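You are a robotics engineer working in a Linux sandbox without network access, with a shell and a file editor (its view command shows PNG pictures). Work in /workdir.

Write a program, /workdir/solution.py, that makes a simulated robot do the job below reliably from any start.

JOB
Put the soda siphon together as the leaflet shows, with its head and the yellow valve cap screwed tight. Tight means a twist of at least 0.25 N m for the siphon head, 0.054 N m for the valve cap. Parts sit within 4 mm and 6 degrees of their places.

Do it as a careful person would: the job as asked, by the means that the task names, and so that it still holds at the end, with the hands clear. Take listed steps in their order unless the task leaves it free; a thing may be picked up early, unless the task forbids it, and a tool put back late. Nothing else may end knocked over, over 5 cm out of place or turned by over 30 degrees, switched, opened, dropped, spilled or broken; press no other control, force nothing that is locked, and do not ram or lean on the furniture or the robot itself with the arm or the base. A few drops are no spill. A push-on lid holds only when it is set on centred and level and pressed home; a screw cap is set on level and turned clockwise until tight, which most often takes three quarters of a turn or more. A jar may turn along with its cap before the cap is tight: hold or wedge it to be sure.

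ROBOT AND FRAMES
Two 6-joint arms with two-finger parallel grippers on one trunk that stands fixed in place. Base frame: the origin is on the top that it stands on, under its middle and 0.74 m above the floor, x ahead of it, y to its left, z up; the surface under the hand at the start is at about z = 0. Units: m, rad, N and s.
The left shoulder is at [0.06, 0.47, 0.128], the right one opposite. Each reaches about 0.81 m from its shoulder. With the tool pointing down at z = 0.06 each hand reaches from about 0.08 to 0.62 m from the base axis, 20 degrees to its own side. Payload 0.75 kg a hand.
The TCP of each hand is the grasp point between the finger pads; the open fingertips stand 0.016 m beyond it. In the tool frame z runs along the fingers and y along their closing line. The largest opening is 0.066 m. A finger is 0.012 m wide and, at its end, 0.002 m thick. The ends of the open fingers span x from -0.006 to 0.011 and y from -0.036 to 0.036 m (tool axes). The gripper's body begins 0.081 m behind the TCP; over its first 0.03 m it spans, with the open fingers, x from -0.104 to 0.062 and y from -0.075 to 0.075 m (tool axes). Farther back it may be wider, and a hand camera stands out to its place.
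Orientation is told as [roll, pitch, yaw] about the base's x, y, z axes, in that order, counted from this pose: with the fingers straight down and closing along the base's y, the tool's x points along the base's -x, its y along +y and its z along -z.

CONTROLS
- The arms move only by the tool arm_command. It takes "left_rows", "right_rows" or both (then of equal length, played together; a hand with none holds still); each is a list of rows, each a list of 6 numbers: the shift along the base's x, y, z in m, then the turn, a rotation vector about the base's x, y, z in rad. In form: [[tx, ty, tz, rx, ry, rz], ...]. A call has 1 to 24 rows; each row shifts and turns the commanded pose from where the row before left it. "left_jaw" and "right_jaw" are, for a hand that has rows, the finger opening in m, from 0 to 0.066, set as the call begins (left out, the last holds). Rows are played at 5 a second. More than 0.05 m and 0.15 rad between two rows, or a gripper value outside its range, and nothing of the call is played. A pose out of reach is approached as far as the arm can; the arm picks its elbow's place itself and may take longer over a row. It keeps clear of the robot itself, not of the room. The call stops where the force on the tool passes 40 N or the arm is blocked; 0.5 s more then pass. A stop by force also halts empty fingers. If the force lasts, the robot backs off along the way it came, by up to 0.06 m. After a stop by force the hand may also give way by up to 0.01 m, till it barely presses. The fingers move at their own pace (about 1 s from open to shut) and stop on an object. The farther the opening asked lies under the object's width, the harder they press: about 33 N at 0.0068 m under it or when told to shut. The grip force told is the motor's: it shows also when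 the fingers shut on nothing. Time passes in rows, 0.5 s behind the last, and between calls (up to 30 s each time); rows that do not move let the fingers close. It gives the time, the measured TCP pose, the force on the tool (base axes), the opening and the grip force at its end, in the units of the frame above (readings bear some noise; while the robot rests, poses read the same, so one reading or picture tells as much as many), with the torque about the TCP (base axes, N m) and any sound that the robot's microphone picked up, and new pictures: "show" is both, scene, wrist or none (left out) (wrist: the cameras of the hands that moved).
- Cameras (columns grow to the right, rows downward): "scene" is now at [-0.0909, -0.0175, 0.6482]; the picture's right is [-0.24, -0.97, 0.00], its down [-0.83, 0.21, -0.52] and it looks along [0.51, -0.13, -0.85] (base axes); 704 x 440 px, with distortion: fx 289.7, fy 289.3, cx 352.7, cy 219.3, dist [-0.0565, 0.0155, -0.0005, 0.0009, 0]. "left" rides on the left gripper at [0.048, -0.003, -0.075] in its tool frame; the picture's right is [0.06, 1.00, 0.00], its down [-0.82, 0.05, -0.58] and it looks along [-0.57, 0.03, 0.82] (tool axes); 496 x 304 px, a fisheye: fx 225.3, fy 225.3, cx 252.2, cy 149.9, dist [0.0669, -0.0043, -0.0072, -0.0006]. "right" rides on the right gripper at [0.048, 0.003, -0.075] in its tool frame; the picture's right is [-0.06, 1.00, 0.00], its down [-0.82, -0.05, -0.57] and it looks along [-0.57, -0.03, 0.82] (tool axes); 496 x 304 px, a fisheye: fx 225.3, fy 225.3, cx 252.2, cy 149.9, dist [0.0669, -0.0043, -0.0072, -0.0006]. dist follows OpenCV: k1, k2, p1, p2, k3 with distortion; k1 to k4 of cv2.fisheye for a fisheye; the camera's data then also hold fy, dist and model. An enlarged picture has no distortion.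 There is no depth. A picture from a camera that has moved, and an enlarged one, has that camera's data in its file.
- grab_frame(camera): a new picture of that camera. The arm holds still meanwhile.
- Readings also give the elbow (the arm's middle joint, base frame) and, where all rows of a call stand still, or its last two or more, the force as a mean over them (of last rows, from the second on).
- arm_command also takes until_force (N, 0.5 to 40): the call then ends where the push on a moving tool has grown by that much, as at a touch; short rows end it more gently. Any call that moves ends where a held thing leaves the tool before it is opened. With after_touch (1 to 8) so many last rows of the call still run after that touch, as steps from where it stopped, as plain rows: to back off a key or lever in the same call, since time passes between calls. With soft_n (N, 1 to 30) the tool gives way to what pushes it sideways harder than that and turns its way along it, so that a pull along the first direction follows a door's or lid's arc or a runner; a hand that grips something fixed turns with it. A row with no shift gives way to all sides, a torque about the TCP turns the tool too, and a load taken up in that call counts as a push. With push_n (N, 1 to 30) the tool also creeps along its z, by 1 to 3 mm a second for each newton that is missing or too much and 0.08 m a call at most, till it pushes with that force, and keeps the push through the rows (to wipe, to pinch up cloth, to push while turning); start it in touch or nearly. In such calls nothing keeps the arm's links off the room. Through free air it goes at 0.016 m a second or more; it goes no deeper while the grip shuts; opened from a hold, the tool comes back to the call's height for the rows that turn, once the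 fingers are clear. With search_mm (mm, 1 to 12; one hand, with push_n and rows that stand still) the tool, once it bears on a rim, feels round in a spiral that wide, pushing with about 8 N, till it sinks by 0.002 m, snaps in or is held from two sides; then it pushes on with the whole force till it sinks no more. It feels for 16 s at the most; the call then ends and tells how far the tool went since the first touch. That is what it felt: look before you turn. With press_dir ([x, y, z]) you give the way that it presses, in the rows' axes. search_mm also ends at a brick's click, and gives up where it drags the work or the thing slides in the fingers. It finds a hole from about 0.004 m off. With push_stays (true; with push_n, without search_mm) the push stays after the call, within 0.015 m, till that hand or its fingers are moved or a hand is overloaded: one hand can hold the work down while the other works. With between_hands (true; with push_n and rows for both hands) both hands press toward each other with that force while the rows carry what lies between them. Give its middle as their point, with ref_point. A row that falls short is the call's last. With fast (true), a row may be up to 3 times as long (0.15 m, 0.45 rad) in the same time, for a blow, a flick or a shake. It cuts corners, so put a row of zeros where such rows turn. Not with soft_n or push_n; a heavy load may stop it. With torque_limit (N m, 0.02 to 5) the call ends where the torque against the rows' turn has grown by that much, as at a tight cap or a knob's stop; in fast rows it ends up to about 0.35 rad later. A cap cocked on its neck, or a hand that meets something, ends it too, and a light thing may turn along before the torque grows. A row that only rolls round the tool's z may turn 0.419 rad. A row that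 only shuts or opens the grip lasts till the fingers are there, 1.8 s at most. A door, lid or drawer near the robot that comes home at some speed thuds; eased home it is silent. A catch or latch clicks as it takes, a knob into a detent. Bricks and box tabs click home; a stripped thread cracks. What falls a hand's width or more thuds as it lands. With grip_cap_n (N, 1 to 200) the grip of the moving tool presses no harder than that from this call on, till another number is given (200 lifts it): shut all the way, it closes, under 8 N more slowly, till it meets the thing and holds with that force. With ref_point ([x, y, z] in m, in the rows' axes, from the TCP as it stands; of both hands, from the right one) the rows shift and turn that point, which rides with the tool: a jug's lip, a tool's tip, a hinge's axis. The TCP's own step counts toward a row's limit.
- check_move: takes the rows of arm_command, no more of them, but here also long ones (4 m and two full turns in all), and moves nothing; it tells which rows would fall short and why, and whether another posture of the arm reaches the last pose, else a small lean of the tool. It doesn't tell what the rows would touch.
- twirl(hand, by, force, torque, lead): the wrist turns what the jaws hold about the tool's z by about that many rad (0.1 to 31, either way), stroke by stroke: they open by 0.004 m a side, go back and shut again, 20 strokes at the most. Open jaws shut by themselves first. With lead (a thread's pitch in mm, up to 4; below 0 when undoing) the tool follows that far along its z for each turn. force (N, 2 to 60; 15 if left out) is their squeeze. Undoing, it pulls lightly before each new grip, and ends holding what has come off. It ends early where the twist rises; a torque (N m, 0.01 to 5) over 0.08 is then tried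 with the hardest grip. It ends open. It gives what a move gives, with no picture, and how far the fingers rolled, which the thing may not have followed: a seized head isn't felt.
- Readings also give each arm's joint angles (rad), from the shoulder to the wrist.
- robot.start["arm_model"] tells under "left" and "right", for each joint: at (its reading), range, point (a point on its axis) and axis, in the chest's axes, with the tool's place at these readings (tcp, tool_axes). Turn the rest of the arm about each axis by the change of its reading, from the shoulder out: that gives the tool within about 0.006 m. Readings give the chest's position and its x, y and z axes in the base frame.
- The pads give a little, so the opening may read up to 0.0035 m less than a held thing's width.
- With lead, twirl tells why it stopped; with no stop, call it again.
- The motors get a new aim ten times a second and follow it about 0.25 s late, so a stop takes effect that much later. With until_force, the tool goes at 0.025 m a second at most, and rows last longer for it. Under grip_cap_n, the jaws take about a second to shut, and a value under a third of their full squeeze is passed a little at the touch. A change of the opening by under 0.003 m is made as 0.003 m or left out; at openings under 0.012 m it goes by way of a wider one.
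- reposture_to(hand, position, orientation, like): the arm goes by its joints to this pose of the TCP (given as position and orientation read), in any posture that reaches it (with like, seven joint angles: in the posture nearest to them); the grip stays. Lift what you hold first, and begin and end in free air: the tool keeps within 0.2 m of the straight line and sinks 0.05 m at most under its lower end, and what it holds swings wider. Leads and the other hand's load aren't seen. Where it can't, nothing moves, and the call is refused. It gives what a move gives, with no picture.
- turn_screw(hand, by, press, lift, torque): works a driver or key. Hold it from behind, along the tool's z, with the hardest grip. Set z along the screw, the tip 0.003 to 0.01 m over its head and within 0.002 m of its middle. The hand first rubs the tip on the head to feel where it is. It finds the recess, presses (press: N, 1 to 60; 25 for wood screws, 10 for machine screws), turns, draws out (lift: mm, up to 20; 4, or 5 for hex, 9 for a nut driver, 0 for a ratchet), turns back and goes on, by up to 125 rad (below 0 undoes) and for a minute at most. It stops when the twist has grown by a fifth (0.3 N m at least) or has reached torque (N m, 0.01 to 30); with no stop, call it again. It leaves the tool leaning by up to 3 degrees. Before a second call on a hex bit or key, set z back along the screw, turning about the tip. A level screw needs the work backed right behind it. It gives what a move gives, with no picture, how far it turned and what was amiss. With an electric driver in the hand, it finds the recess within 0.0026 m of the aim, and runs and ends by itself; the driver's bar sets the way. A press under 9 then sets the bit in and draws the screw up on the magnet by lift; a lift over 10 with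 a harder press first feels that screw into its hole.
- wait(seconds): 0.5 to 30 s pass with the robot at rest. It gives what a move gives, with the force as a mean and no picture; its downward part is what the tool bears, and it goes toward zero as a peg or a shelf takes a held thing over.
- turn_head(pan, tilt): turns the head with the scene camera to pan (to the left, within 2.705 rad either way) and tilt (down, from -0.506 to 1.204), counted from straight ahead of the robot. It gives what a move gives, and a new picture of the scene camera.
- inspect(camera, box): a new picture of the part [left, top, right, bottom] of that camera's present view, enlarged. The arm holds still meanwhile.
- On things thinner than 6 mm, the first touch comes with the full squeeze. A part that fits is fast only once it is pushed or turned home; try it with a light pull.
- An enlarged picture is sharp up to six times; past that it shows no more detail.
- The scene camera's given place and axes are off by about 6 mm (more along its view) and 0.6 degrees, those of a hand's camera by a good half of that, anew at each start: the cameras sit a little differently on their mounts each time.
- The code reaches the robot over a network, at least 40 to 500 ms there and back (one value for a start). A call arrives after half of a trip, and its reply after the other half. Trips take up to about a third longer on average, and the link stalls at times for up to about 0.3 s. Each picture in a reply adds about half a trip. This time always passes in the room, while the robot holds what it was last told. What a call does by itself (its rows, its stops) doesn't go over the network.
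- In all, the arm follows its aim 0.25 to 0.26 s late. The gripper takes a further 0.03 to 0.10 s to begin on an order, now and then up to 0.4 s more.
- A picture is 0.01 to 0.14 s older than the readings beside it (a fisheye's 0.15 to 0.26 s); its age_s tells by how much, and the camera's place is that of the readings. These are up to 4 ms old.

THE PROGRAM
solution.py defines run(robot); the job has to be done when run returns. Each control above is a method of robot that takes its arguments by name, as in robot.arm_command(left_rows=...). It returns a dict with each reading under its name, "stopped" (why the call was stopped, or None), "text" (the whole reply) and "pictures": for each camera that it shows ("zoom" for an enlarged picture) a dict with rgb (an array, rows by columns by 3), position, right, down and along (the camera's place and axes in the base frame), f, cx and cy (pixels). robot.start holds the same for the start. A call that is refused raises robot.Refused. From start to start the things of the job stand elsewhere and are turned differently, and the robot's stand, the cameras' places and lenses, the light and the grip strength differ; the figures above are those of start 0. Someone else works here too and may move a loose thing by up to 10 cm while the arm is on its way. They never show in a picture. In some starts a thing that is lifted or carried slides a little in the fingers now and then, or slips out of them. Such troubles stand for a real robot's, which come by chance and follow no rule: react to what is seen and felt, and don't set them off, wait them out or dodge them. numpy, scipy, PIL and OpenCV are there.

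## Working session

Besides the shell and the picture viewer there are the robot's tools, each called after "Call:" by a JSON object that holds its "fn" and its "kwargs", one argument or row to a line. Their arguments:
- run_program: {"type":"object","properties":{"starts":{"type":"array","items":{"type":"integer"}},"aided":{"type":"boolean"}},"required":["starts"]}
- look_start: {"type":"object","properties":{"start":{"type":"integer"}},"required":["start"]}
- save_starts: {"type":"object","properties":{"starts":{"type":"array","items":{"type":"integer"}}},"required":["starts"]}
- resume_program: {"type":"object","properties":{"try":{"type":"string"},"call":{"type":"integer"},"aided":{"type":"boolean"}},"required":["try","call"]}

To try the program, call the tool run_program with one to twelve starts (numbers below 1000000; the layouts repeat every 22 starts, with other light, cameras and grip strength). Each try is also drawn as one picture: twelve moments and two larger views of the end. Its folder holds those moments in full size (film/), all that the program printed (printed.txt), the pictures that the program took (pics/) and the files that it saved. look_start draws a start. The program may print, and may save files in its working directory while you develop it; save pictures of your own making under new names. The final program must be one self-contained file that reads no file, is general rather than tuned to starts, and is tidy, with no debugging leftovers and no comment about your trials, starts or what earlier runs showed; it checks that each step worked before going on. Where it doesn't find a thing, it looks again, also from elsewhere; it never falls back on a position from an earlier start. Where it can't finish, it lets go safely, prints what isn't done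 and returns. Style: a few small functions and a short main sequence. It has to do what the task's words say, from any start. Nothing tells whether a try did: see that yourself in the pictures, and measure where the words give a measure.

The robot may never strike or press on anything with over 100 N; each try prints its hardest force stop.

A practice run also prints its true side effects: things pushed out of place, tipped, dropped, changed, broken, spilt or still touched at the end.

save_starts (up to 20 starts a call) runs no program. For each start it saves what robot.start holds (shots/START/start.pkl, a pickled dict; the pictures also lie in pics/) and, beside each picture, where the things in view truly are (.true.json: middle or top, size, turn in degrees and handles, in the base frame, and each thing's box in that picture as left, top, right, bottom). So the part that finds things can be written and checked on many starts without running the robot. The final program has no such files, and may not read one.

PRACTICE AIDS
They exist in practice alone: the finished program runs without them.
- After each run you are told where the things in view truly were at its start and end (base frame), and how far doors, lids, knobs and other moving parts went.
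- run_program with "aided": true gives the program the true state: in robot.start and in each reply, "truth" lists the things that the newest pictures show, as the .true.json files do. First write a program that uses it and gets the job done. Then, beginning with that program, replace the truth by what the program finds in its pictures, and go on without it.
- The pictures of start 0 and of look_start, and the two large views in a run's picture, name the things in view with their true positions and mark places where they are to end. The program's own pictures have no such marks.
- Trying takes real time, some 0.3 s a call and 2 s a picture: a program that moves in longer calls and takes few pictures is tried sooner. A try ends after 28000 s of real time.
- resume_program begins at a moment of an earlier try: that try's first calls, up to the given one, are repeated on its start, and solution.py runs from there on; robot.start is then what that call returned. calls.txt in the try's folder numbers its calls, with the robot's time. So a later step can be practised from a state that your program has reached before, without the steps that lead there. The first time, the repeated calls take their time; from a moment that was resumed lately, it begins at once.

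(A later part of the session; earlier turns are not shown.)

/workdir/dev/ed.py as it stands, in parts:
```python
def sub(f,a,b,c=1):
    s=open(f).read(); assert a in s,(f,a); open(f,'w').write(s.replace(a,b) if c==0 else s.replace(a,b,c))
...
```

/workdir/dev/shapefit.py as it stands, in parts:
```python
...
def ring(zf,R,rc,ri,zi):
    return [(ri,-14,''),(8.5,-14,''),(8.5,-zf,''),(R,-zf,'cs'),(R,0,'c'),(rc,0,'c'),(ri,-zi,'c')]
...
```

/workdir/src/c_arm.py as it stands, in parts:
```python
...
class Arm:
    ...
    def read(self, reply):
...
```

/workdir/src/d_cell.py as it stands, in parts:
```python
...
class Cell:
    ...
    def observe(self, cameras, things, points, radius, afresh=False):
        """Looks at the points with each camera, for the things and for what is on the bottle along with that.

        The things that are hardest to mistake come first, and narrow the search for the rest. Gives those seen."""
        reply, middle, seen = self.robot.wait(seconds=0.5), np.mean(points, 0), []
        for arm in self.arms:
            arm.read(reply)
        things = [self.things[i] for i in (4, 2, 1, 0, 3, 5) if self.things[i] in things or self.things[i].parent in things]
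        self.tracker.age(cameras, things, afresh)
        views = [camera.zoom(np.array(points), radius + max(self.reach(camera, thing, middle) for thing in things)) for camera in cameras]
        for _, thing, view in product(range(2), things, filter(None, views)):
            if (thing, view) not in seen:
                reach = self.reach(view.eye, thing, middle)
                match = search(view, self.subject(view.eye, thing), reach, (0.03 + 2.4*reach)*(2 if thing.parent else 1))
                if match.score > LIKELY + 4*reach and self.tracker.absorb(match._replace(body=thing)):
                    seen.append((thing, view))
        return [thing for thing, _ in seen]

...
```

View /workdir/v/m.png

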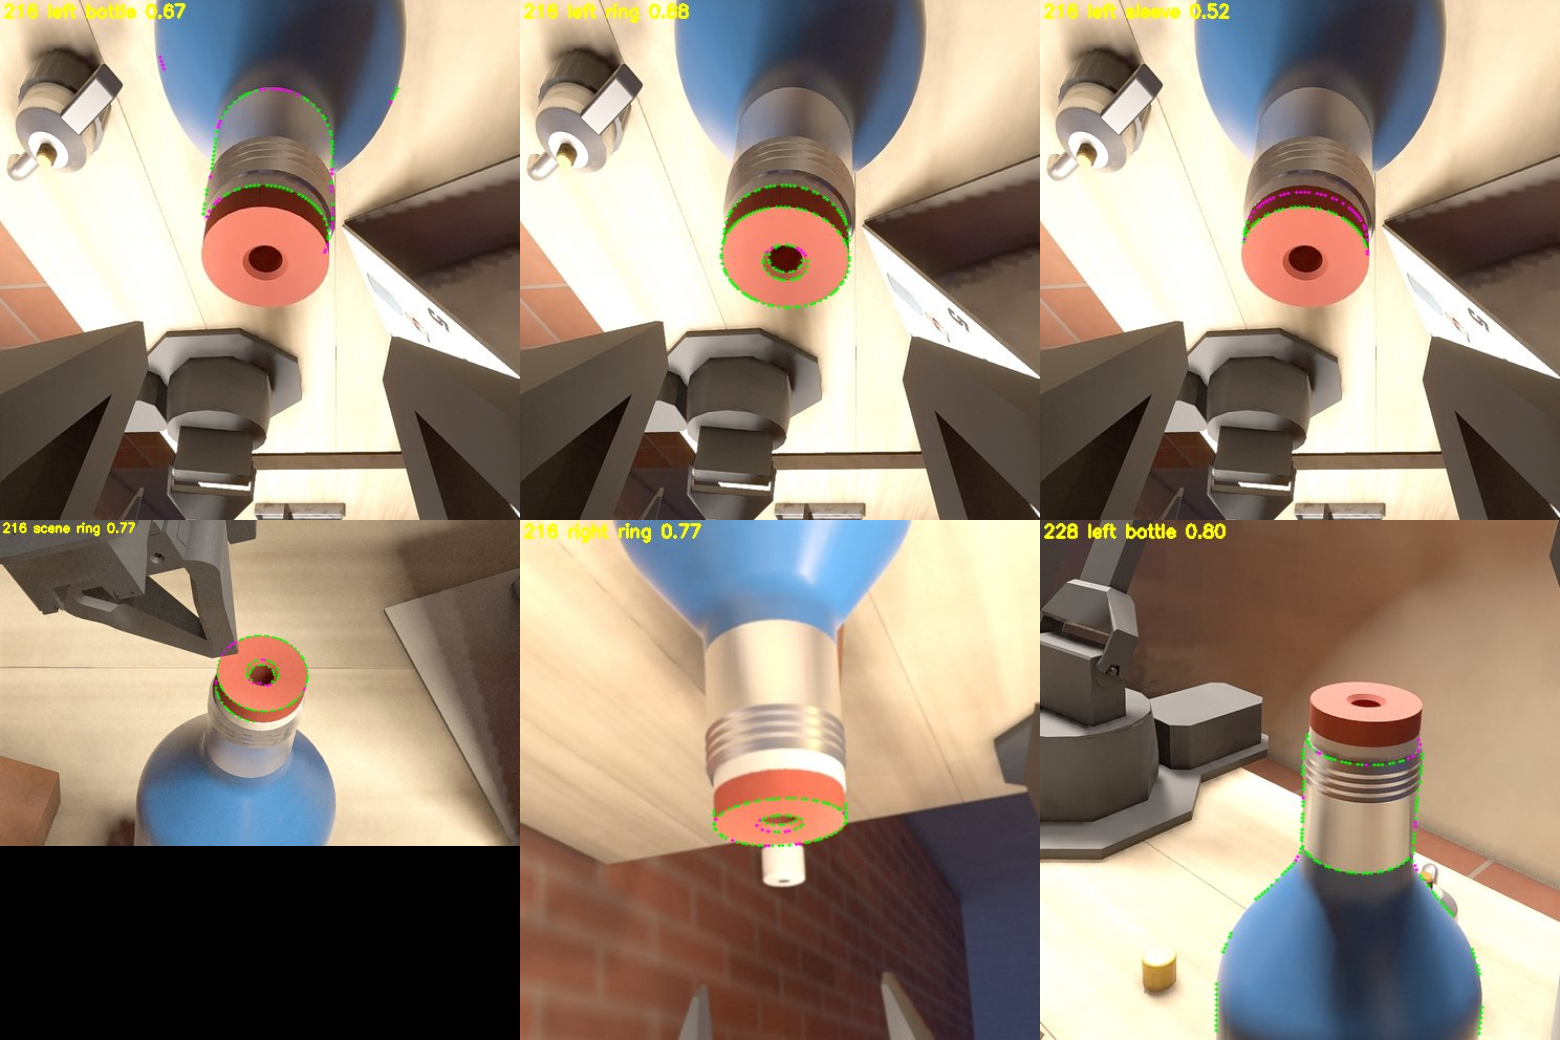

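```bash
cd /workdir; pkill -f dev/events.py; cat dev/ed.py; cat > /tmp/e1.py <<'EOF'
exec(open('/workdir/dev/ed.py').read())
sub(D,"""        things = [self.things[i] for i in (4, 2, 1, 0, 3, 5) if self.things[i] in things or self.things[i].parent in things]
""","""        bottle, sleeve, ring, tube, head, cap = self.things
        things = [thing for thing in (head, ring, sleeve, bottle, tube, cap) if {thing, thing.parent} & {*things}
                  and not (thing is sleeve and ring.parent is bottle)]
""")
EOF
python3 /tmp/e1.py; export OMP_NUM_THREADS=1 OPENBLAS_NUM_THREADS=1; timeout 570 python3 dev/shadow.py 026_start221 026_start234
```

```text
def sub(f,a,b,c=1):
    s=open(f).read(); assert a in s,(f,a); open(f,'w').write(s.replace(a,b) if c==0 else s.replace(a,b,c))
def between(f,a,b,new):
    s=open(f).read(); i=s.index(a); j=s.index(b,i) if b else len(s); open(f,'w').write(s[:i]+new+s[j:])
A,B,C,D,J,G='src/a_geom.py','src/b_vision.py','src/c_arm.py','src/d_cell.py','src/e_job.py','src/debug.py'
026_start221: 503 matches, surprise mean 1.0 >10: 20 >25: 16 retries [] fails [318, 322, 383, 499, 503, 509, 517, 567, 834, 836, 852]
026_start234: 225 matches, surprise mean 0.9 >10: 1 >25: 0 retries [] fails [288, 292, 595, 818, 918, 937, 955, 973]
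```

```bash
cd /workdir; (export OMP_NUM_THREADS=1 OPENBLAS_NUM_THREADS=1; python3 dev/shadow.py 026_start224 026_start227 026_start233 026_start241 > ev/out.txt 2>&1 &) ; awk '$1>=216 && $1<=620' ev/026_start221.txt | cut -c1-300 | sed 's/  */ /g'
```

```text
216 shows l.rin 93/152 d0.9/11, r.rin 80/129 d1.2/7, s.rin 87/141 d1.5/4, l.bot 75/101 d0.3/4, r.bot 78/152 d0.2/3, s.bot 82/113 d0.3/3 | seated True new [0.4 0.2 5.1] old [0.7 1.5 0.9] l[ 0.8 -0.6 0.4 -2.7 -0.5 -0.2]
223 find AFRESH s.rin 85/100 d3.9/28, s.bot 85/191 d0.9/13 | new [0. 0. 0.] old [0. 0. 0.]
228 watch l.rin 100/104 d3.0/23, l.bot 88/152 d1.7/9 | new [0. 0. 0.] old [0. 0. 0.] l[ 1. -0.3 0.2 -2.6 -0.2 0.2]
231 shows l.rin 100/128 d0.3/8, s.rin 87/151 d1.8/7, l.bot 82/153 d0.3/4, s.bot 90/107 d0.3/5 | seated True new [0.3 0.2 5.1] old [ 0.1 -0.4 5.1] l[ 1. -0.3 0.2 -2.7 -0.2 0.3]
235 find AFRESH s.tub 74/172 d0.5/27 | new [ 45.5 131.1 196.5] old [ 45.7 140.9 196.6]
237 find AFRESH s.hea 83/371 d1.4/28 | new [-150.9 -64.3 0. ] old [-148.6 -50.9 0.1]
239 find AFRESH s.cap 100/77 d6.0/28 | new [ -41.4 -173.6 0. ] old [ -39.3 -158.1 0.1]
241 shows s.rin 88/150 d1.5/8, s.bot 93/108 d0.3/6 | seated True new [0.4 0.2 5.1] old [ 0.8 -0.7 3.9]
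246 look_ l.tub 76/148 d3.8/27 | new [ 45.8 131.1 196.5] old [ 44.2 137.9 196.5] l[ 0.9 -0.3 -0.1 -2.8 -0.4 0.1]
256 look_ l.tub 75/185 d0.5/8 | new [ 45.8 131.2 196.5] old [ 44.6 138.1 196.5] l[ 0.9 -0.2 -0.2 -2.9 -0.3 0.1]
271 look_ l.tub 80/178 d0.3/7 | new [ 45.7 131.2 196.5] old [ 44.9 138.5 196.5] l[ 0.9 -0.2 -0.2 -3. -0.2 0.2]
291 look_ l.tub 85/125 d0.4/8 | new [ 47.4 132. 241.3] old [ 45.5 138.9 242. ] l[ 0.9 -0.2 -0.2 -3. -0.2 0.2]
296 look_ l.tub 68/100 d0.7/5 x6 | new [ 24.4 5.3 469.8] old [ 16.8 12.1 479.7] l[ 0.9 -0.2 -0.2 -3. -0.2 0.2]
302 find AFRESH s.rin 87/105 d3.0/28, s.bot 83/183 d0.4/7 | new [0. 0. 0.] old [0. 0. 0.]
304 find AFRESH s.hea 82/361 d2.0/28 | new [-151. -64.4 0. ] old [-150. -56.2 0. ]
306 find AFRESH s.cap 95/82 d6.1/28 | new [ -41.4 -173.8 0. ] old [ -40.5 -162.1 -0. ]
313 watch r.rin 91/111 d5.1/21, r.bot 85/178 d0.7/8 | new [0. 0. 0.] old [0. 0. 0.] r[-0.6 0.1 0.1 1.4 1.7 -2.4]
315 look_ l.tub 83/128 d1.2/5 | new [ -1.8 -0.7 468.7] old [ -0.1 3.2 461.5] l[ 1. -0.2 -0.2 -3. -0.2 0.2]
318 line_ FAIL r.rin 94/105 d0.6/4, s.rin 89/139 d1.3/7, r.bot 81/118 d0.7/3, s.bot 85/91 d0.4/6, r.tub 52/54 d8.5/28, s.tub 83/75 d20.7/22 | dbt4.2 new [ -1. -0.7 241.9] old [ 9.4 -3.5 222.9] r[-0.6 -0. 0.2 1.4 1.6 -2.5]
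318 line_ AFRESH FAIL r.rin 90/108 d2.0/28, s.rin 89/140 d1.8/17, r.bot 82/117 d0.6/8, s.bot 85/90 d0.6/6, r.tub 52/54 d8.6/28, s.tub 82/75 d25.9/27 | dbt4.9 new [ -1.1 -0.7 241.8] old [ 9.4 -3.5 222.9] r[-0.6 -0.2 0.4 1.5 1.4 -2.6]
322 line_ FAIL r.rin 94/135 d0.6/5, s.rin 82/165 d0.7/6, r.bot 74/137 d1.1/4, s.bot 90/104 d0.2/5, r.tub 80/49 d5.2/12, s.tub 98/94 d5.0/11 | dbt3.1 new [-11.5 2.6 232.9] old [ -5.5 1.9 221.3] r[-0.6 -0.2 0.4 1.5 1.4 -2.7]
322 line_ AFRESH FAIL r.rin 84/134 d0.8/28, s.rin 80/168 d0.6/17, r.bot 77/136 d0.9/8, s.bot 90/104 d0.5/6, r.tub 53/48 d5.4/28, s.tub 99/92 d8.8/26 | dbt3.5 new [-11.5 2.5 232.9] old [ -5.5 1.9 221.3] r[-0.6 -0.3 0.5 1.6 1.3 -2.9]
327 line_ r.rin 92/152 d1.0/4, s.rin 79/167 d0.3/6, r.bot 76/146 d1.1/4, s.bot 89/105 d0.2/5, r.tub 79/66 d5.6/9, s.tub 87/109 d2.4/9 | dbt2.5 new [ -8. -6.5 215. ] old [ -3.9 -6.6 204.8] r[-0.6 -0.4 0.5 1.6 1.3 -3.1]
333 line_ r.rin 81/144 d1.4/4, s.rin 82/167 d0.3/5, r.bot 72/138 d1.0/3, s.bot 90/108 d0.2/4, r.tub 78/64 d5.6/9, s.tub 97/105 d2.7/9 | dbt2.4 new [ -9.3 -4.5 216.9] old [ -5.4 -4.6 207.9] r[-0.6 -0.5 0.6 1.6 1.2 -3.2]
341 line_ r.rin 76/128 d1.0/3, s.rin 85/153 d0.7/4, r.bot 74/137 d1.0/3, s.bot 91/109 d0.1/4, r.tub 85/85 d7.6/10, s.tub 95/122 d1.9/9 | dbt2.2 new [ -6.8 -5.1 199.4] old [ -5. -4.7 189.4] r[-0.6 -0.5 0.6 1.6 1.2 -3.3]
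347 line_ r.rin 84/131 d0.8/3, s.rin 89/155 d0.8/4, r.bot 78/139 d0.6/3, s.bot 91/110 d0.2/4, r.tub 93/86 d5.7/9, s.tub 94/122 d1.9/9 | dbt2.2 new [ -8.1 -1. 199.6] old [ -7. -0.6 189.6] r[-0.6 -0.5 0.6 1.5 1.2 -3.3]
353 line_ r.rin 81/137 d0.5/3, s.rin 84/149 d0.7/4, r.bot 79/140 d0.5/3, s.bot 91/109 d0.1/4, r.tub 85/84 d7.4/9, s.tub 97/119 d1.4/8 | dbt2.4 new [ -9.7 2.8 199.7] old [ -8.3 3.2 189.5] r[-0.5 -0.5 0.6 1.5 1.2 -3.3]
355 look_ l.tub 77/135 d0.3/10 | new [-10.6 2.8 427. ] old [ -9.5 5.4 419.3] l[ 0.9 -0.2 -0.3 -3.1 -0.2 0.5]
366 find AFRESH s.rin 89/98 d1.3/28, s.bot 78/193 d0.9/6 | new [0. 0. 0.] old [0. 0. 0.]
368 find AFRESH s.hea 84/358 d2.7/28 | new [-151.1 -64. 0. ] old [-150.6 -59.2 0. ]
370 find AFRESH s.cap 96/81 d7.2/28 | new [ -41.7 -173.7 0. ] old [ -41. -164.5 -0. ]
378 watch r.rin 81/109 d2.7/20, r.bot 77/181 d0.8/8 | new [0. 0. 0.] old [0. 0. 0.] r[-0.5 -0.5 0.6 1.5 1.1 -3.3]
380 look_ l.tub 70/126 d0.3/6 | new [ -5.1 5.2 473.5] old [ -3. 8.5 469.4] l[ 0.9 -0.2 -0.3 -3. -0.2 0.4]
383 line_ FAIL r.rin 90/104 d0.6/4, s.rin 88/134 d0.7/7, r.bot 79/124 d0.6/3, s.bot 85/91 d0.5/6, r.tub 56/48 d3.7/27, s.tub 96/79 d8.8/19 | dbt3.3 new [ -4.8 4.9 246.4] old [ -3. 4.4 246.5] r[-0.5 -0.6 0.7 1.5 1. -3.4]
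383 line_ AFRESH FAIL r.rin 83/103 d1.8/28, s.rin 88/133 d0.7/17, r.bot 78/124 d0.6/9, s.bot 84/90 d0.7/6, r.tub 54/48 d3.7/28, s.tub 98/79 d10.5/28 | dbt4.3 new [ -4.1 4.4 246.3] old [ -3. 4.4 246.5] r[-0.6 -0.7 0.9 1.5 0.8 -3.3]
387 line_ r.rin 83/117 d1.3/5, s.rin 84/152 d0.2/6, r.bot 70/138 d1.0/4, s.bot 84/95 d0.6/5, r.tub 88/92 d6.2/13, s.tub 96/111 d3.9/11 | dbt2.5 new [ 1.8 -5.1 197.7] old [ 2.6 -5. 197.5] r[-0.5 -0.7 0.9 1.5 0.9 -3.3]
395 line_ r.rin 83/140 d0.8/4, s.rin 83/175 d0.2/5, r.bot 70/138 d0.8/3, s.bot 84/106 d0.6/4, r.tub 76/86 d6.7/9, s.tub 92/101 d5.9/8 x11 | dbt2.4 new [ -0.8 -3.4 198.4] old [ 1.3 -3.1 204.2] r[-0.5 -0.7 0.9 1.5 0.8 -3.3]
408 line_ r.rin 89/130 d1.0/4, s.rin 87/163 d0.8/4, r.bot 78/141 d1.2/3, s.bot 90/108 d0.6/4, r.tub 91/82 d5.9/10, s.tub 98/90 d5.4/10 | dbt8.4 new [ -0.4 -1.2 179.3] old [ 0.7 -0.7 185. ] r[-0.5 -0.7 0.9 1.4 0.8 -3.5]
422 line_ r.rin 80/128 d1.2/4, s.rin 86/169 d1.4/4, r.bot 69/141 d0.9/3, s.bot 87/106 d1.0/4, r.tub 89/82 d3.3/14, s.tub 94/102 d2.3/13 | dbt12.4 new [ -0.2 -1.1 112.3] old [ -0.3 -1. 117.7] r[-0.5 -0.7 0.9 1.5 0.8 -3.5]
438 line_ l.rin 90/179 d2.6/17, r.rin 82/127 d0.7/3, s.rin 81/148 d0.8/4, r.bot 70/142 d0.7/3, s.bot 87/114 d1.1/4, l.tub 72/100 d1.1/6, r.tub 57/89 d2.1/4, s.tub 59/83 d0.3/4 | dbt0.9 new [ 0.9 -0.2 46.3] old [-1.8 2.2 42.8] l[ 0.9 -0.6 0.3 -3.3 -0.5 0.7]
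447 line_ l.rin 72/133 d2.1/8, r.rin 80/128 d1.3/3, s.rin 92/93 d0.7/4, l.bot 48/83 d2.4/3, r.bot 66/142 d1.4/3 x8, s.bot 86/95 d0.9/3, l.tub 78/60 d1.2/3, r.tub 51/56 d1.1/3, s.tub 60/51 d0.2/3 | dbt0.9 new [ 0.9 -1.2 17.7] old [ 0.2 0.8 18.2] l[ 0.9 -0.6 0.5 -3.4 -0.9 0.6]
449 look_ l.tub 76/92 d1.9/3 | new [ 2. -1.8 245.2] old [ 3.2 -5.1 255.1] l[ 0.9 -0.5 0.5 -3.4 -0.7 0.6]
482 find AFRESH s.rin 84/104 d5.3/28 x24, s.bot 80/191 d4.6/6 x12 | new [0. 0. 0.] old [0. 0. 0.]
484 find AFRESH s.hea 82/359 d1.6/28 | new [-150.8 -63.9 -0. ] old [-150.8 -61. 0. ]
486 find AFRESH s.cap 97/81 d6.2/28 | new [ -41.6 -173.5 -0. ] old [ -41.1 -166.7 -0. ]
494 watch r.rin 32/111 d6.9/20, r.bot 79/180 d1.9/20, r.rin 33/118 d1.0/4 | new [0. 0. 0.] old [0. 0. 0.] r[-0.5 -0.9 1. 1.6 1. -3.5]
496 look_ l.tub 72/128 d1.4/3 | new [ -2.1 2.1 470.3] old [ 0.8 6.1 454.4] l[ 0.9 -0.5 0.4 -3.3 -0.7 0.7]
499 line_ FAIL r.rin 28/106 d6.0/5, s.rin 49/131 d1.2/7 x7, r.bot 74/124 d0.6/4, s.bot 81/93 d0.9/6, r.tub 55/50 d6.8/28, s.tub 93/77 d17.1/19, r.rin 34/106 d1.1/4 | dbt4.3 new [ -3.9 7.8 243.6] old [ 6.6 1.2 224.4] r[-0.5 -1. 1.1 1.6 0.9 -3.7]
499 line_ AFRESH FAIL r.rin 29/108 d6.4/28, s.rin 81/133 d4.3/28 x29 ODDS, r.bot 75/126 d0.6/28, s.bot 81/93 d0.8/16, r.tub 6/56 d79.9/28, s.tub 83/77 d23.6/28, r.rin 34/107 d6.5/6, s.rin 41/139 d0.4/6, r.tub 67/50 d9.3/18 | dbt5.7 new [ -3.5 7.3 243.8] old [ 6.6 1.2 224.4] r[-0.4 -1.1 1.2 1
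503 line_ FAIL r.rin 27/134 d6.7/6, s.rin 75/175 d4.1/6 x36 ODDS, r.bot 75/137 d0.3/6, s.bot 90/110 d0.4/6, r.tub 81/50 d6.2/12, s.tub 98/92 d5.4/11, r.rin 22/128 d1.8/5, s.rin 76/173 d3.7/6 x36 ODDS | dbt4.2 new [ -9.6 7.3 231.8] old [ -4. 3.4 219.2] r[-0.5 -1.1 1.3 1.5 0.7 -3.7]
503 line_ AFRESH FAIL r.rin 30/138 d6.5/28, s.rin 79/177 d4.9/28 x34 ODDS, r.bot 74/137 d0.8/28, s.bot 90/109 d0.6/17, r.tub 55/50 d6.2/28, s.tub 99/92 d10.3/26, r.rin 28/139 d6.5/6, s.rin 77/171 d3.3/6 x33 ODDS | dbt4.5 new [ -9.7 7.2 231.8] old [ -4. 3.4 219.2] r[-0.4 -1.2 1.4 1.5 0.7 -3.
509 line_ FAIL r.rin 28/145 d6.7/6, s.rin 72/159 d4.1/7 x38 ODDS, r.bot 70/134 d0.1/6, s.bot 88/112 d0.1/6, r.tub 75/65 d7.1/10, s.tub 87/100 d4.6/10, r.rin 21/149 d6.5/5, s.rin 75/162 d3.7/6 x36 ODDS | dbt3.8 new [ -4. -1. 215.8] old [ 1.2 -4.7 203.6] r[-0.5 -1.3 1.4 1.5 0.6 -3.9]
509 line_ AFRESH FAIL r.rin 27/144 d8.9/28, s.rin 78/165 d5.2/28 x36 ODDS, r.bot 70/135 d0.3/28, s.bot 88/111 d0.3/17, r.tub 73/65 d6.9/28, s.tub 92/99 d10.4/23, r.rin 27/146 d6.6/6, s.rin 73/158 d4.1/7 x37 ODDS | dbt4.0 new [ -4.2 -1. 215.8] old [ 1.2 -4.7 203.6] r[-0.5 -1.3 1.5 1.6 0.5 -4.
517 line_ FAIL r.rin 28/149 d6.4/6, s.rin 73/153 d4.3/7 x39 ODDS, r.bot 70/136 d0.4/6, s.bot 89/111 d0.2/6, r.tub 75/68 d7.0/10, s.tub 99/106 d3.8/9, r.rin 21/148 d6.6/5, s.rin 71/154 d4.0/6 x39 ODDS | dbt3.7 new [ -6.3 -0.2 213.2] old [ -1.8 -3.6 201.8] r[-0.5 -1.3 1.5 1.6 0.5 -4.2]
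517 line_ AFRESH FAIL r.rin 33/150 d6.6/28, s.rin 78/158 d5.4/28 x37 ODDS, r.bot 71/136 d0.4/28, s.bot 88/111 d0.3/17, r.tub 76/66 d6.7/28, s.tub 99/102 d8.6/23, r.rin 27/149 d6.6/6, s.rin 72/152 d4.4/7 x39 ODDS | dbt4.0 new [ -6.2 -0.3 213.3] old [ -1.8 -3.6 201.8] r[-0.5 -1.4 1.5 1.6 0.5 -4.
524 line_ r.rin 72/144 d5.4/6 x50 ODDS, s.rin 89/159 d3.5/7 x7, r.bot 65/138 d1.4/6, s.bot 83/113 d0.9/6, r.tub 90/86 d4.8/10, s.tub 97/117 d3.9/10, r.rin 72/144 d3.2/4 x62 ODDS | dbt2.8 new [ -4.3 -3.9 199.4] old [ -1.7 -4.1 188.6] r[-0.6 -1.4 1.6 1.6 0.4 -4.4]
530 line_ r.rin 86/130 d0.6/5, s.rin 85/156 d0.2/6, r.bot 75/137 d0.7/4, s.bot 92/118 d0.4/5, r.tub 90/86 d6.3/10, s.tub 98/117 d2.6/9 | dbt2.5 new [ -4.5 -0.8 198.3] old [ -3.7 -0.7 187.6] r[-0.6 -1.5 1.8 1.6 0.2 -4.4]
536 line_ r.rin 85/139 d0.8/4, s.rin 80/158 d0.2/5, r.bot 67/138 d0.8/3, s.bot 91/118 d0.4/4, r.tub 87/85 d7.0/10, s.tub 98/114 d2.0/9 | dbt2.4 new [ -5.6 4.2 198.4] old [ -5.1 4.3 187.8] r[-0.6 -1.6 1.9 1.6 0.1 -4.5]
538 look_ l.tub 85/119 d1.3/9 | new [ -6.2 3.4 425.4] old [ -4.6 5.1 415.9] l[ 0.8 -0.5 0.3 -3.1 -0.3 0.6]
549 find AFRESH s.rin 88/99 d1.7/28, s.bot 87/184 d0.2/6 | new [0. 0. 0.] old [0. 0. 0.]
551 find AFRESH s.hea 86/367 d2.1/28 | new [-151. -64.1 0. ] old [-151.2 -61.7 0. ]
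553 find AFRESH s.cap 97/77 d6.2/28 | new [ -41.7 -173.8 0. ] old [ -41.6 -167.9 -0. ]
562 watch r.rin 80/112 d2.1/20, r.bot 73/181 d1.2/8 | new [0. 0. 0.] old [0. 0. 0.] r[-0.6 -1.6 1.8 1.6 0.2 -4.6]
564 look_ l.tub 72/121 d0.3/5 | new [ -2. -2.2 456.6] old [ 0.7 0.1 453.2] l[ 0.8 -0.5 0.3 -3. -0.2 0.6]
567 line_ FAIL r.rin 84/106 d0.6/4, s.rin 82/128 d0.8/7, r.bot 76/125 d0.4/4, s.bot 84/90 d0.6/6, r.tub 77/68 d6.5/26, s.tub 99/90 d6.4/18 | dbt3.0 new [ -1.7 0. 230.7] old [ 0.5 -0.2 222. ] r[-0.6 -1.7 1.9 1.6 -0. -4.7]
567 line_ AFRESH FAIL r.rin 81/105 d1.6/28, s.rin 82/128 d1.0/17, r.bot 76/125 d0.7/9, s.bot 85/90 d0.7/6, r.tub 74/68 d5.8/28, s.tub 99/89 d8.3/26 | dbt3.6 new [ -0.5 -0.2 230.5] old [ 0.5 -0.2 222. ] r[-0.6 -1.7 2. 1.5 -0.2 -4.5]
571 line_ r.rin 88/136 d0.9/5, s.rin 83/173 d0.4/6, r.bot 68/143 d0.8/4, s.bot 84/104 d0.6/5, r.tub 85/53 d5.6/12, s.tub 97/85 d7.0/11 | dbt2.8 new [ -0.9 3.9 229.1] old [ -3.5 4.2 229.4] r[-0.6 -1.8 2.1 1.5 -0.2 -4.5]
582 line_ r.rin 91/141 d0.7/4, s.rin 83/187 d0.2/5, r.bot 69/140 d0.7/3, s.bot 89/117 d0.4/5, r.tub 77/63 d5.7/10, s.tub 98/88 d4.6/10 | dbt2.4 new [ 1.9 0.4 218.5] old [ 0.3 0.5 218.6] r[-0.6 -1.8 2.1 1.5 -0.1 -4.6]
588 line_ r.rin 88/138 d0.8/4, s.rin 85/170 d0.2/4, r.bot 63/143 d0.6/3, s.bot 90/117 d0.4/4, r.tub 63/77 d6.9/9, s.tub 93/102 d3.2/9 | dbt2.5 new [ 1.4 -5.2 204.5] old [ -0. -4.8 204.8] r[-0.6 -1.8 2.1 1.5 -0.2 -4.6]
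595 line_ r.rin 82/128 d1.7/3, s.rin 87/174 d0.4/4, r.bot 67/140 d2.9/3 x8, s.bot 87/118 d0.6/4, r.tub 87/80 d6.2/10, s.tub 95/104 d3.4/10 | dbt8.5 new [ 3.1 -7.8 171.8] old [ 2.2 -7.5 172.5] r[-0.6 -1.8 2.1 1.6 -0.2 -4.8]
606 line_ r.rin 63/122 d2.3/3, s.rin 90/170 d1.9/4 x5, r.bot 68/146 d1.8/3 x11, s.bot 89/115 d1.5/4 x6, r.tub 69/81 d5.8/15, s.tub 91/99 d1.4/13 | dbt12.8 new [ 2. -3.1 105.1] old [ 0.8 -2.8 106.5] r[-0.6 -1.7 2. 1.5 -0.1 -4.7]
```

```bash
cd /workdir; awk '$1>=620' ev/026_start221.txt | cut -c1-250 | sed 's/  */ /g; s/ [lr]\[.*//'; echo; awk '$1>=280 && $1<=640' ev/026_start234.txt | cut -c1-270 | sed 's/  */ /g; s/ [lr]\[.*//' | grep -v 'find AFRESH s.\(hea\|cap\)'
```

```text
627 line_ l.rin 75/109 d1.6/18, r.rin 84/102 d2.0/3, s.rin 90/79 d1.4/4, l.bot 73/92 d2.0/3 x8, r.bot 71/140 d1.2/3 x7, s.bot 80/87 d1.0/3, l.tub 66/55 d1.4/7, r.tub 38/49 d1.1/4, s.tub 48/50 d0.5/4, r.tub 36/49 d0.4/3 | dbt1.3 new [ 1. 0.4 12.2
633 shows l.rin 89/87 d0.9/9, r.rin 93/83 d0.8/3, s.rin 77/107 d0.3/3, l.bot 89/127 d0.4/3, r.bot 76/145 d0.7/3, s.bot 81/98 d0.3/3, l.tub 64/67 d2.3/8, r.tub 58/74 d2.2/5, s.tub 75/75 d0.1/3 | seated True new [0.6 0.1 8.2] old [ 0.8 -0.1 8.2]
641 look_ r.hea 62/322 d3.1/18 | new [-151.5 -64.3 0. ] old [-151.4 -61.2 0.1]
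650 look_ r.hea 61/398 d1.1/8 | new [-151.8 -64.4 0. ] old [-151.9 -62.2 0.1]
663 look_ r.hea 65/344 d0.4/7 | new [-152. -64.4 0. ] old [-152.4 -62.6 0.1]
673 look_ r.hea 80/319 d0.5/8 | new [-152.4 -62.2 15. ] old [-153. -60.2 15.3]
680 watch l.rin 39/76 d10.7/27, l.bot 82/170 d5.2/27, l.tub 76/62 d0.5/5, l.rin 86/76 d0.5/3 | new [0. 0. 0.] old [0. 0. 0.]
682 look_ r.hea 70/324 d0.2/3 | new [ 0.3 -1.4 266.4] old [ 0.4 0.3 267. ]
686 line_ r.hea 70/317 d0.0/3, l.hea 63/162 d1.0/13, s.hea 81/165 d0.9/5, l.rin 84/70 d0.3/4, s.rin 62/69 d4.0/4 x34 ODDS, l.bot 79/113 d0.2/3, s.bot 81/82 d0.1/3, l.tub 74/58 d0.2/3, s.rin 70/69 d0.2/3 | dbt1.7 new [ 0.4 -1.1 267.5] old [ 0. 
691 line_ r.hea 68/407 d0.0/3, l.hea 69/207 d0.5/5, s.hea 83/220 d0.5/4, l.rin 93/97 d0.2/3, s.rin 76/78 d0.2/3, l.bot 74/89 d0.3/3, s.bot 80/87 d0.3/3, l.tub 79/81 d0.1/3 | dbt1.4 new [ -0.3 2.5 261.5] old [ -1.2 2.6 261.8]
702 line_ r.hea 70/428 d0.0/3, l.hea 70/228 d0.2/6, s.hea 76/235 d0.6/4, l.rin 92/105 d0.3/3, s.rin 80/81 d0.2/3, l.bot 76/87 d0.6/3, s.bot 78/79 d0.2/3, l.tub 80/65 d0.3/3 | dbt1.3 new [ 0.3 0.2 255.5] old [ -0.4 0.2 255.7]
711 line_ r.hea 68/427 d0.0/3, l.hea 80/300 d0.6/6, s.hea 76/223 d1.0/4, l.rin 95/84 d0.1/3, s.rin 45/26 d0.7/3, l.bot 76/89 d0.2/3, s.bot 80/77 d0.5/3 | dbt1.1 new [ 0.7 0.5 241.4] old [ 0.1 0.3 241.5]
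722 line_ r.hea 67/347 d0.2/3, l.hea 67/308 d1.2/6, s.hea 79/216 d1.2/4, l.bot 53/39 d2.0/3, s.bot 71/40 d0.3/3 | dbt2.0 new [ 1. 1.5 223.6] old [ 0.4 1.5 224.1]
732 line_ r.hea 66/320 d0.6/3, l.hea 66/302 d0.8/5, s.hea 74/216 d0.9/4, l.bot 51/32 d0.9/3, s.bot 69/32 d0.5/3 | dbt2.2 new [ -0.2 0.5 215.2] old [ -0.4 0.3 215.5]
736 look_ l.hea 72/76 d7.8/16, l.bot 78/176 d2.6/7 | new [0. 0. 0.] old [0. 0. 0.]
745 look_ l.hea 74/100 d2.7/9, l.bot 76/150 d0.4/3 | new [0. 0. 0.] old [0. 0. 0.]
755 look_ l.hea 82/102 d2.7/8, l.bot 71/143 d1.7/3 | new [0. 0. 0.] old [0. 0. 0.]
815 shows l.hea 61/252 d2.9/20, r.hea 69/414 d1.5/15, s.hea 72/388 d1.3/6, l.bot 88/115 d0.2/7, s.bot 85/73 d0.4/3 | seated True new [ 0.5 0.1 206. ] old [ 0.1 -0.1 206. ]
823 look_ r.cap 89/65 d1.8/18 | new [ -41.2 -178.2 -0. ] old [ -40.9 -174.6 0. ]
834 look_ FAIL | new [ -41.2 -178.2 -0. ] old [ -40.9 -174.6 0. ]
834 look_ AFRESH FAIL r.cap 10/92 d22.4/28, r.cap 10/92 d22.4/28 | new [ -41.2 -178.2 -0. ] old [ -40.9 -174.6 0. ]
836 look_ FAIL r.cap 4/57 d20.2/28, r.cap 4/57 d20.2/28 | new [ -41.2 -178.2 -0. ] old [ -40.9 -174.6 0. ]
836 look_ AFRESH FAIL r.cap 4/57 d20.2/28, r.cap 4/57 d20.2/28 | new [ -41.2 -178.2 -0. ] old [ -40.9 -174.6 0. ]
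842 find AFRESH s.hea 76/245 d1.1/27, s.bot 87/154 d0.6/5 | new [0. 0. 0.] old [0. 0. 0.]
844 find AFRESH FAIL s.cap 3/84 d5.4/28, s.cap 3/84 d5.4/28 | new [ -41.4 -178.4 -0. ] old [ -41.2 -174.5 0. ]
846 locate valve cap True x1 [ 66.1 -235. 0. ]
852 look_ FAIL r.cap 38/57 d12.4/28, r.cap 38/57 d12.4/28 | new [-118.5 -177.2 -0. ] old [-119.9 -176.6 0. ]
852 look_ AFRESH FAIL r.cap 41/59 d11.4/28, r.cap 41/59 d11.4/28 | new [-118.5 -177.2 -0. ] old [-119.9 -176.6 0. ]
858 find AFRESH s.hea 78/245 d1.1/28, s.bot 84/154 d0.7/6 | new [0. 0. 0.] old [0. 0. 0.]
860 find AFRESH s.cap 85/81 d5.7/28 | new [-118.6 -177.2 0. ] old [-120.2 -176.4 0. ]
865 look_ r.cap 73/63 d1.9/28 | new [-118.8 -177.3 0. ] old [-121.5 -176.7 -0. ]
876 look_ r.cap 94/102 d0.6/9 | new [-118.9 -177.2 0. ] old [-123.4 -177.4 -0. ]
889 look_ r.cap 96/118 d0.2/7 | new [-119. -177.2 -0. ] old [-124. -176.9 -0. ]
899 look_ r.cap 84/87 d0.9/8 | new [-119. -176.3 15.7] old [-124. -175.2 16. ]
907 watch l.hea 78/240 d1.9/22, l.bot 90/105 d1.3/4 | new [0. 0. 0.] old [0. 0. 0.]
909 look_ r.cap 86/84 d0.3/4 | new [ 5.6 -3.8 296.1] old [ -0.4 -0.7 296.4]
913 line_ r.hea 66/166 d0.8/16, l.hea 79/191 d0.7/4, s.hea 77/315 d0.9/6, s.bot 57/29 d0.2/5, r.cap 59/43 d0.7/4, l.cap 45/29 d0.4/6, s.cap 51/24 d0.4/6 | dbt2.0 new [ 4.7 -3.5 90.1] old [ 4.5 -3.6 89.7]
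918 line_ r.hea 75/217 d0.3/5, l.hea 71/227 d0.8/4, s.hea 76/319 d1.4/5, r.cap 75/60 d0.1/3, l.cap 67/39 d0.5/4, s.cap 71/35 d0.4/5 | dbt1.1 new [ 2.6 2. 79.9] old [ 2.5 2. 79.8]
931 line_ r.hea 75/226 d0.7/5, l.hea 70/235 d0.6/4, s.hea 73/311 d1.0/5, r.cap 68/66 d0.1/3, l.cap 68/39 d0.6/4, s.cap 67/37 d0.5/4 | dbt1.0 new [ 0.7 0.6 78.5] old [ 0.6 0.6 78.4]
944 line_ r.hea 75/201 d0.1/5, l.hea 65/218 d0.7/4, s.hea 76/255 d0.7/4, r.cap 59/56 d0.2/3, l.cap 37/40 d0.4/4, s.cap 72/36 d0.3/5, l.cap 38/40 d0.3/3 | dbt1.8 new [ 0.1 0.1 64.6] old [-0.1 0. 64.6]
948 look_ l.hea 64/231 d1.5/14, l.bot 88/127 d0.5/3 | new [0. 0. 0.] old [0. 0. 0.]
962 look_ l.hea 87/227 d0.4/8, l.bot 78/139 d0.3/3 | new [0. 0. 0.] old [0. 0. 0.]
976 look_ l.hea 76/181 d0.8/8, l.bot 75/116 d0.7/3 | new [0. 0. 0.] old [0. 0. 0.]
1092 find AFRESH s.hea 71/195 d20.8/27, s.bot 87/150 d1.2/6, s.cap 7/28 d13.4/28, s.cap 7/28 d13.4/28 | new [0. 0. 0.] old [0. 0. 0.]
1097 watch l.hea 72/224 d1.9/21, l.bot 83/88 d1.1/4, l.cap 80/53 d4.6/10 | new [0. 0. 0.] old [0. 0. 0.]
1100 shows l.hea 72/241 d0.5/5, s.hea 73/331 d1.1/5, s.bot 72/34 d0.4/5, l.cap 78/54 d1.6/7, s.cap 90/54 d2.3/6 | seated True new [ 0.1 -0.1 61. ] old [-0. -0.3 60.4]
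1107 look_ r.cap 90/61 d1.5/17 | new [ 0.6 -0.2 266.7] old [ 10.4 5.3 264.8]
1121 look_ r.cap 95/96 d0.8/8 | new [ 0.5 -0.1 266.7] old [ 9.3 6.1 264.7]
1142 look_ r.cap 91/111 d1.1/8 | new [ 0.5 -0. 266.7] old [ 8.5 6.4 265.4]
1152 look_ l.hea 65/249 d1.6/22, l.bot 80/106 d0.4/3 | new [0. 0. 0.] old [0. 0. 0.]
1162 look_ l.hea 82/226 d0.7/8, l.bot 76/124 d0.7/3 | new [0. 0. 0.] old [0. 0. 0.]
1174 look_ l.hea 77/172 d0.3/7, l.bot 82/123 d0.2/3 | new [0. 0. 0.] old [0. 0. 0.]
1223 shows r.hea 71/231 d11.7/21, s.hea 73/296 d3.8/8, s.bot 6/40 d5.7/4, r.cap 69/49 d1.1/8, s.cap 83/43 d0.2/6, s.bot 1/39 d5.4/4 | seated True new [-0.1 0.1 60.2] old [-0.4 -0.1 60.3]

283 watch r.rin 90/111 d1.8/19, r.bot 68/171 d0.3/7 | new [0. 0. 0.] old [0. 0. 0.]
285 look_ l.tub 67/138 d0.2/5 | new [ 0.6 3.4 451.5] old [ 0.6 4.2 448.8]
288 line_ FAIL r.rin 95/106 d1.0/5, s.rin 79/147 d1.0/4, r.bot 85/121 d0.1/4, s.bot 85/108 d0.2/3, r.tub 92/74 d3.7/25, s.tub 81/106 d9.4/17 | dbt4.2 new [ -1.9 3.4 226.4] old [ -5.4 5.8 226.3]
288 line_ AFRESH FAIL r.rin 93/105 d1.8/28, s.rin 82/145 d2.3/16, r.bot 82/123 d0.7/9, s.bot 85/108 d0.2/5, r.tub 91/74 d2.5/28, s.tub 82/104 d10.1/26 | dbt4.8 new [ -2.4 3. 226.5] old [ -5.4 5.8 226.3]
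292 line_ FAIL r.rin 96/130 d0.9/5, s.rin 87/177 d0.7/5, r.bot 82/137 d0.1/4, s.bot 88/139 d0.1/4, r.tub 73/81 d2.0/11, s.tub 89/105 d5.9/10 | dbt3.2 new [ 3.7 -4.3 209.4] old [ 0.4 -0.7 209.6]
292 line_ AFRESH FAIL r.rin 94/130 d1.1/28, s.rin 84/177 d1.1/16, r.bot 78/138 d0.4/8, s.bot 88/139 d0.1/5, r.tub 73/81 d2.0/28, s.tub 91/103 d7.7/23 | dbt3.3 new [ 3.6 -4.3 209.4] old [ 0.4 -0.7 209.6]
301 line_ r.rin 94/145 d0.7/5, s.rin 84/195 d0.5/5, r.bot 70/141 d0.1/4, s.bot 87/143 d0.2/5, r.tub 88/75 d1.8/10, s.tub 90/101 d5.1/9 | dbt2.5 new [ 3.3 -2.3 208.8] old [ 0.1 1.2 208.9]
306 line_ r.rin 95/133 d0.4/4, s.rin 82/189 d0.5/4, r.bot 72/143 d0.4/3, s.bot 88/144 d0.2/4, r.tub 89/89 d1.9/8, s.tub 89/112 d4.9/8 | dbt2.3 new [ 4.7 -6.1 197.9] old [ 1.6 -2.1 197.9]
323 line_ r.rin 90/133 d1.5/4 x7, s.rin 86/187 d1.6/4 x5, r.bot 83/145 d2.4/3, s.bot 85/144 d1.6/4 x11, r.tub 92/80 d2.0/13, s.tub 92/103 d2.3/12 | dbt10.8 new [ 3.1 -4. 118.3] old [ 2.7 -2.4 117.1]
341 line_ l.rin 83/196 d1.8/16, r.rin 90/132 d0.6/4, s.rin 85/162 d0.7/4, l.bot 57/62 d4.0/3, r.bot 78/146 d1.3/3, s.bot 87/135 d0.9/3, l.tub 61/120 d2.4/10, r.tub 65/93 d1.4/4, s.tub 61/88 d0.4/3 | dbt1.0 new [ 1.9 -1.5 46.4] old [ 1. -5.5 45.7]
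351 line_ l.rin 76/118 d1.5/8, r.rin 81/118 d0.3/3, s.rin 91/96 d0.3/3, l.bot 75/115 d0.6/3, r.bot 74/145 d0.2/3, s.bot 86/127 d0.3/3, l.tub 68/50 d0.8/3, r.tub 57/60 d0.2/3, s.tub 65/66 d0.3/3 | dbt0.8 new [ 0.8 -0.9 15.5] old [ 1.5 -1.2 15.8]
357 shows l.rin 91/88 d1.0/9, r.rin 92/88 d0.5/3, s.rin 89/111 d0.9/3, l.bot 72/130 d0.3/3, r.bot 82/150 d0.1/3, s.bot 86/125 d0.0/3, l.tub 64/73 d2.4/8, r.tub 64/75 d0.6/6, s.tub 69/81 d0.4/3 | seated True new [ 0.5 -0.4 8.1] old [ 0.5 -0.3 8.4]
364 find AFRESH s.rin 84/77 d2.7/28, s.bot 83/180 d0.8/5, s.tub 52/49 d0.2/25 | new [0. 0. 0.] old [0. 0. 0.]
369 watch l.rin 92/74 d3.7/24, l.bot 90/189 d0.6/7, l.tub 52/42 d4.2/9 | new [0. 0. 0.] old [0. 0. 0.]
372 shows l.rin 96/92 d1.0/4, s.rin 87/109 d0.9/5, l.bot 80/146 d0.1/3, s.bot 84/137 d0.5/4, l.tub 71/66 d1.2/8, s.tub 81/75 d0.8/7 | seated True new [ 0.2 -0.5 8. ] old [-6.7 2.6 5.3]
475 locate riser tube True x1 [174.4 101.5 13.5]
486 look_ l.tub 55/142 d7.1/28 x7 | new [ 54.1 182. 13.6] old [ 51. 159.7 13.6]
491 find AFRESH s.rin 68/109 d2.3/28, s.bot 79/190 d0.7/7 | new [0. 0. 0.] old [0. 0. 0.]
495 find AFRESH FAIL s.tub 19/147 d13.4/28, s.tub 19/147 d13.4/28 | new [ 53.6 181.6 13.5] old [ 50.6 159.3 13.4]
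585 locate riser tube True x0 [554.9 47.5 9. ]
595 look_ FAIL | new [436.6 126.8 9. ] old [428.1 124.3 9. ]
595 look_ AFRESH FAIL | new [436.6 126.8 9. ] old [428.1 124.3 9. ]
601 find AFRESH s.rin 67/109 d1.5/28, s.bot 81/181 d0.7/8 | new [0. 0. 0.] old [0. 0. 0.]
605 find AFRESH FAIL | new [436.3 126.5 9. ] old [428. 123.9 9. ]
```

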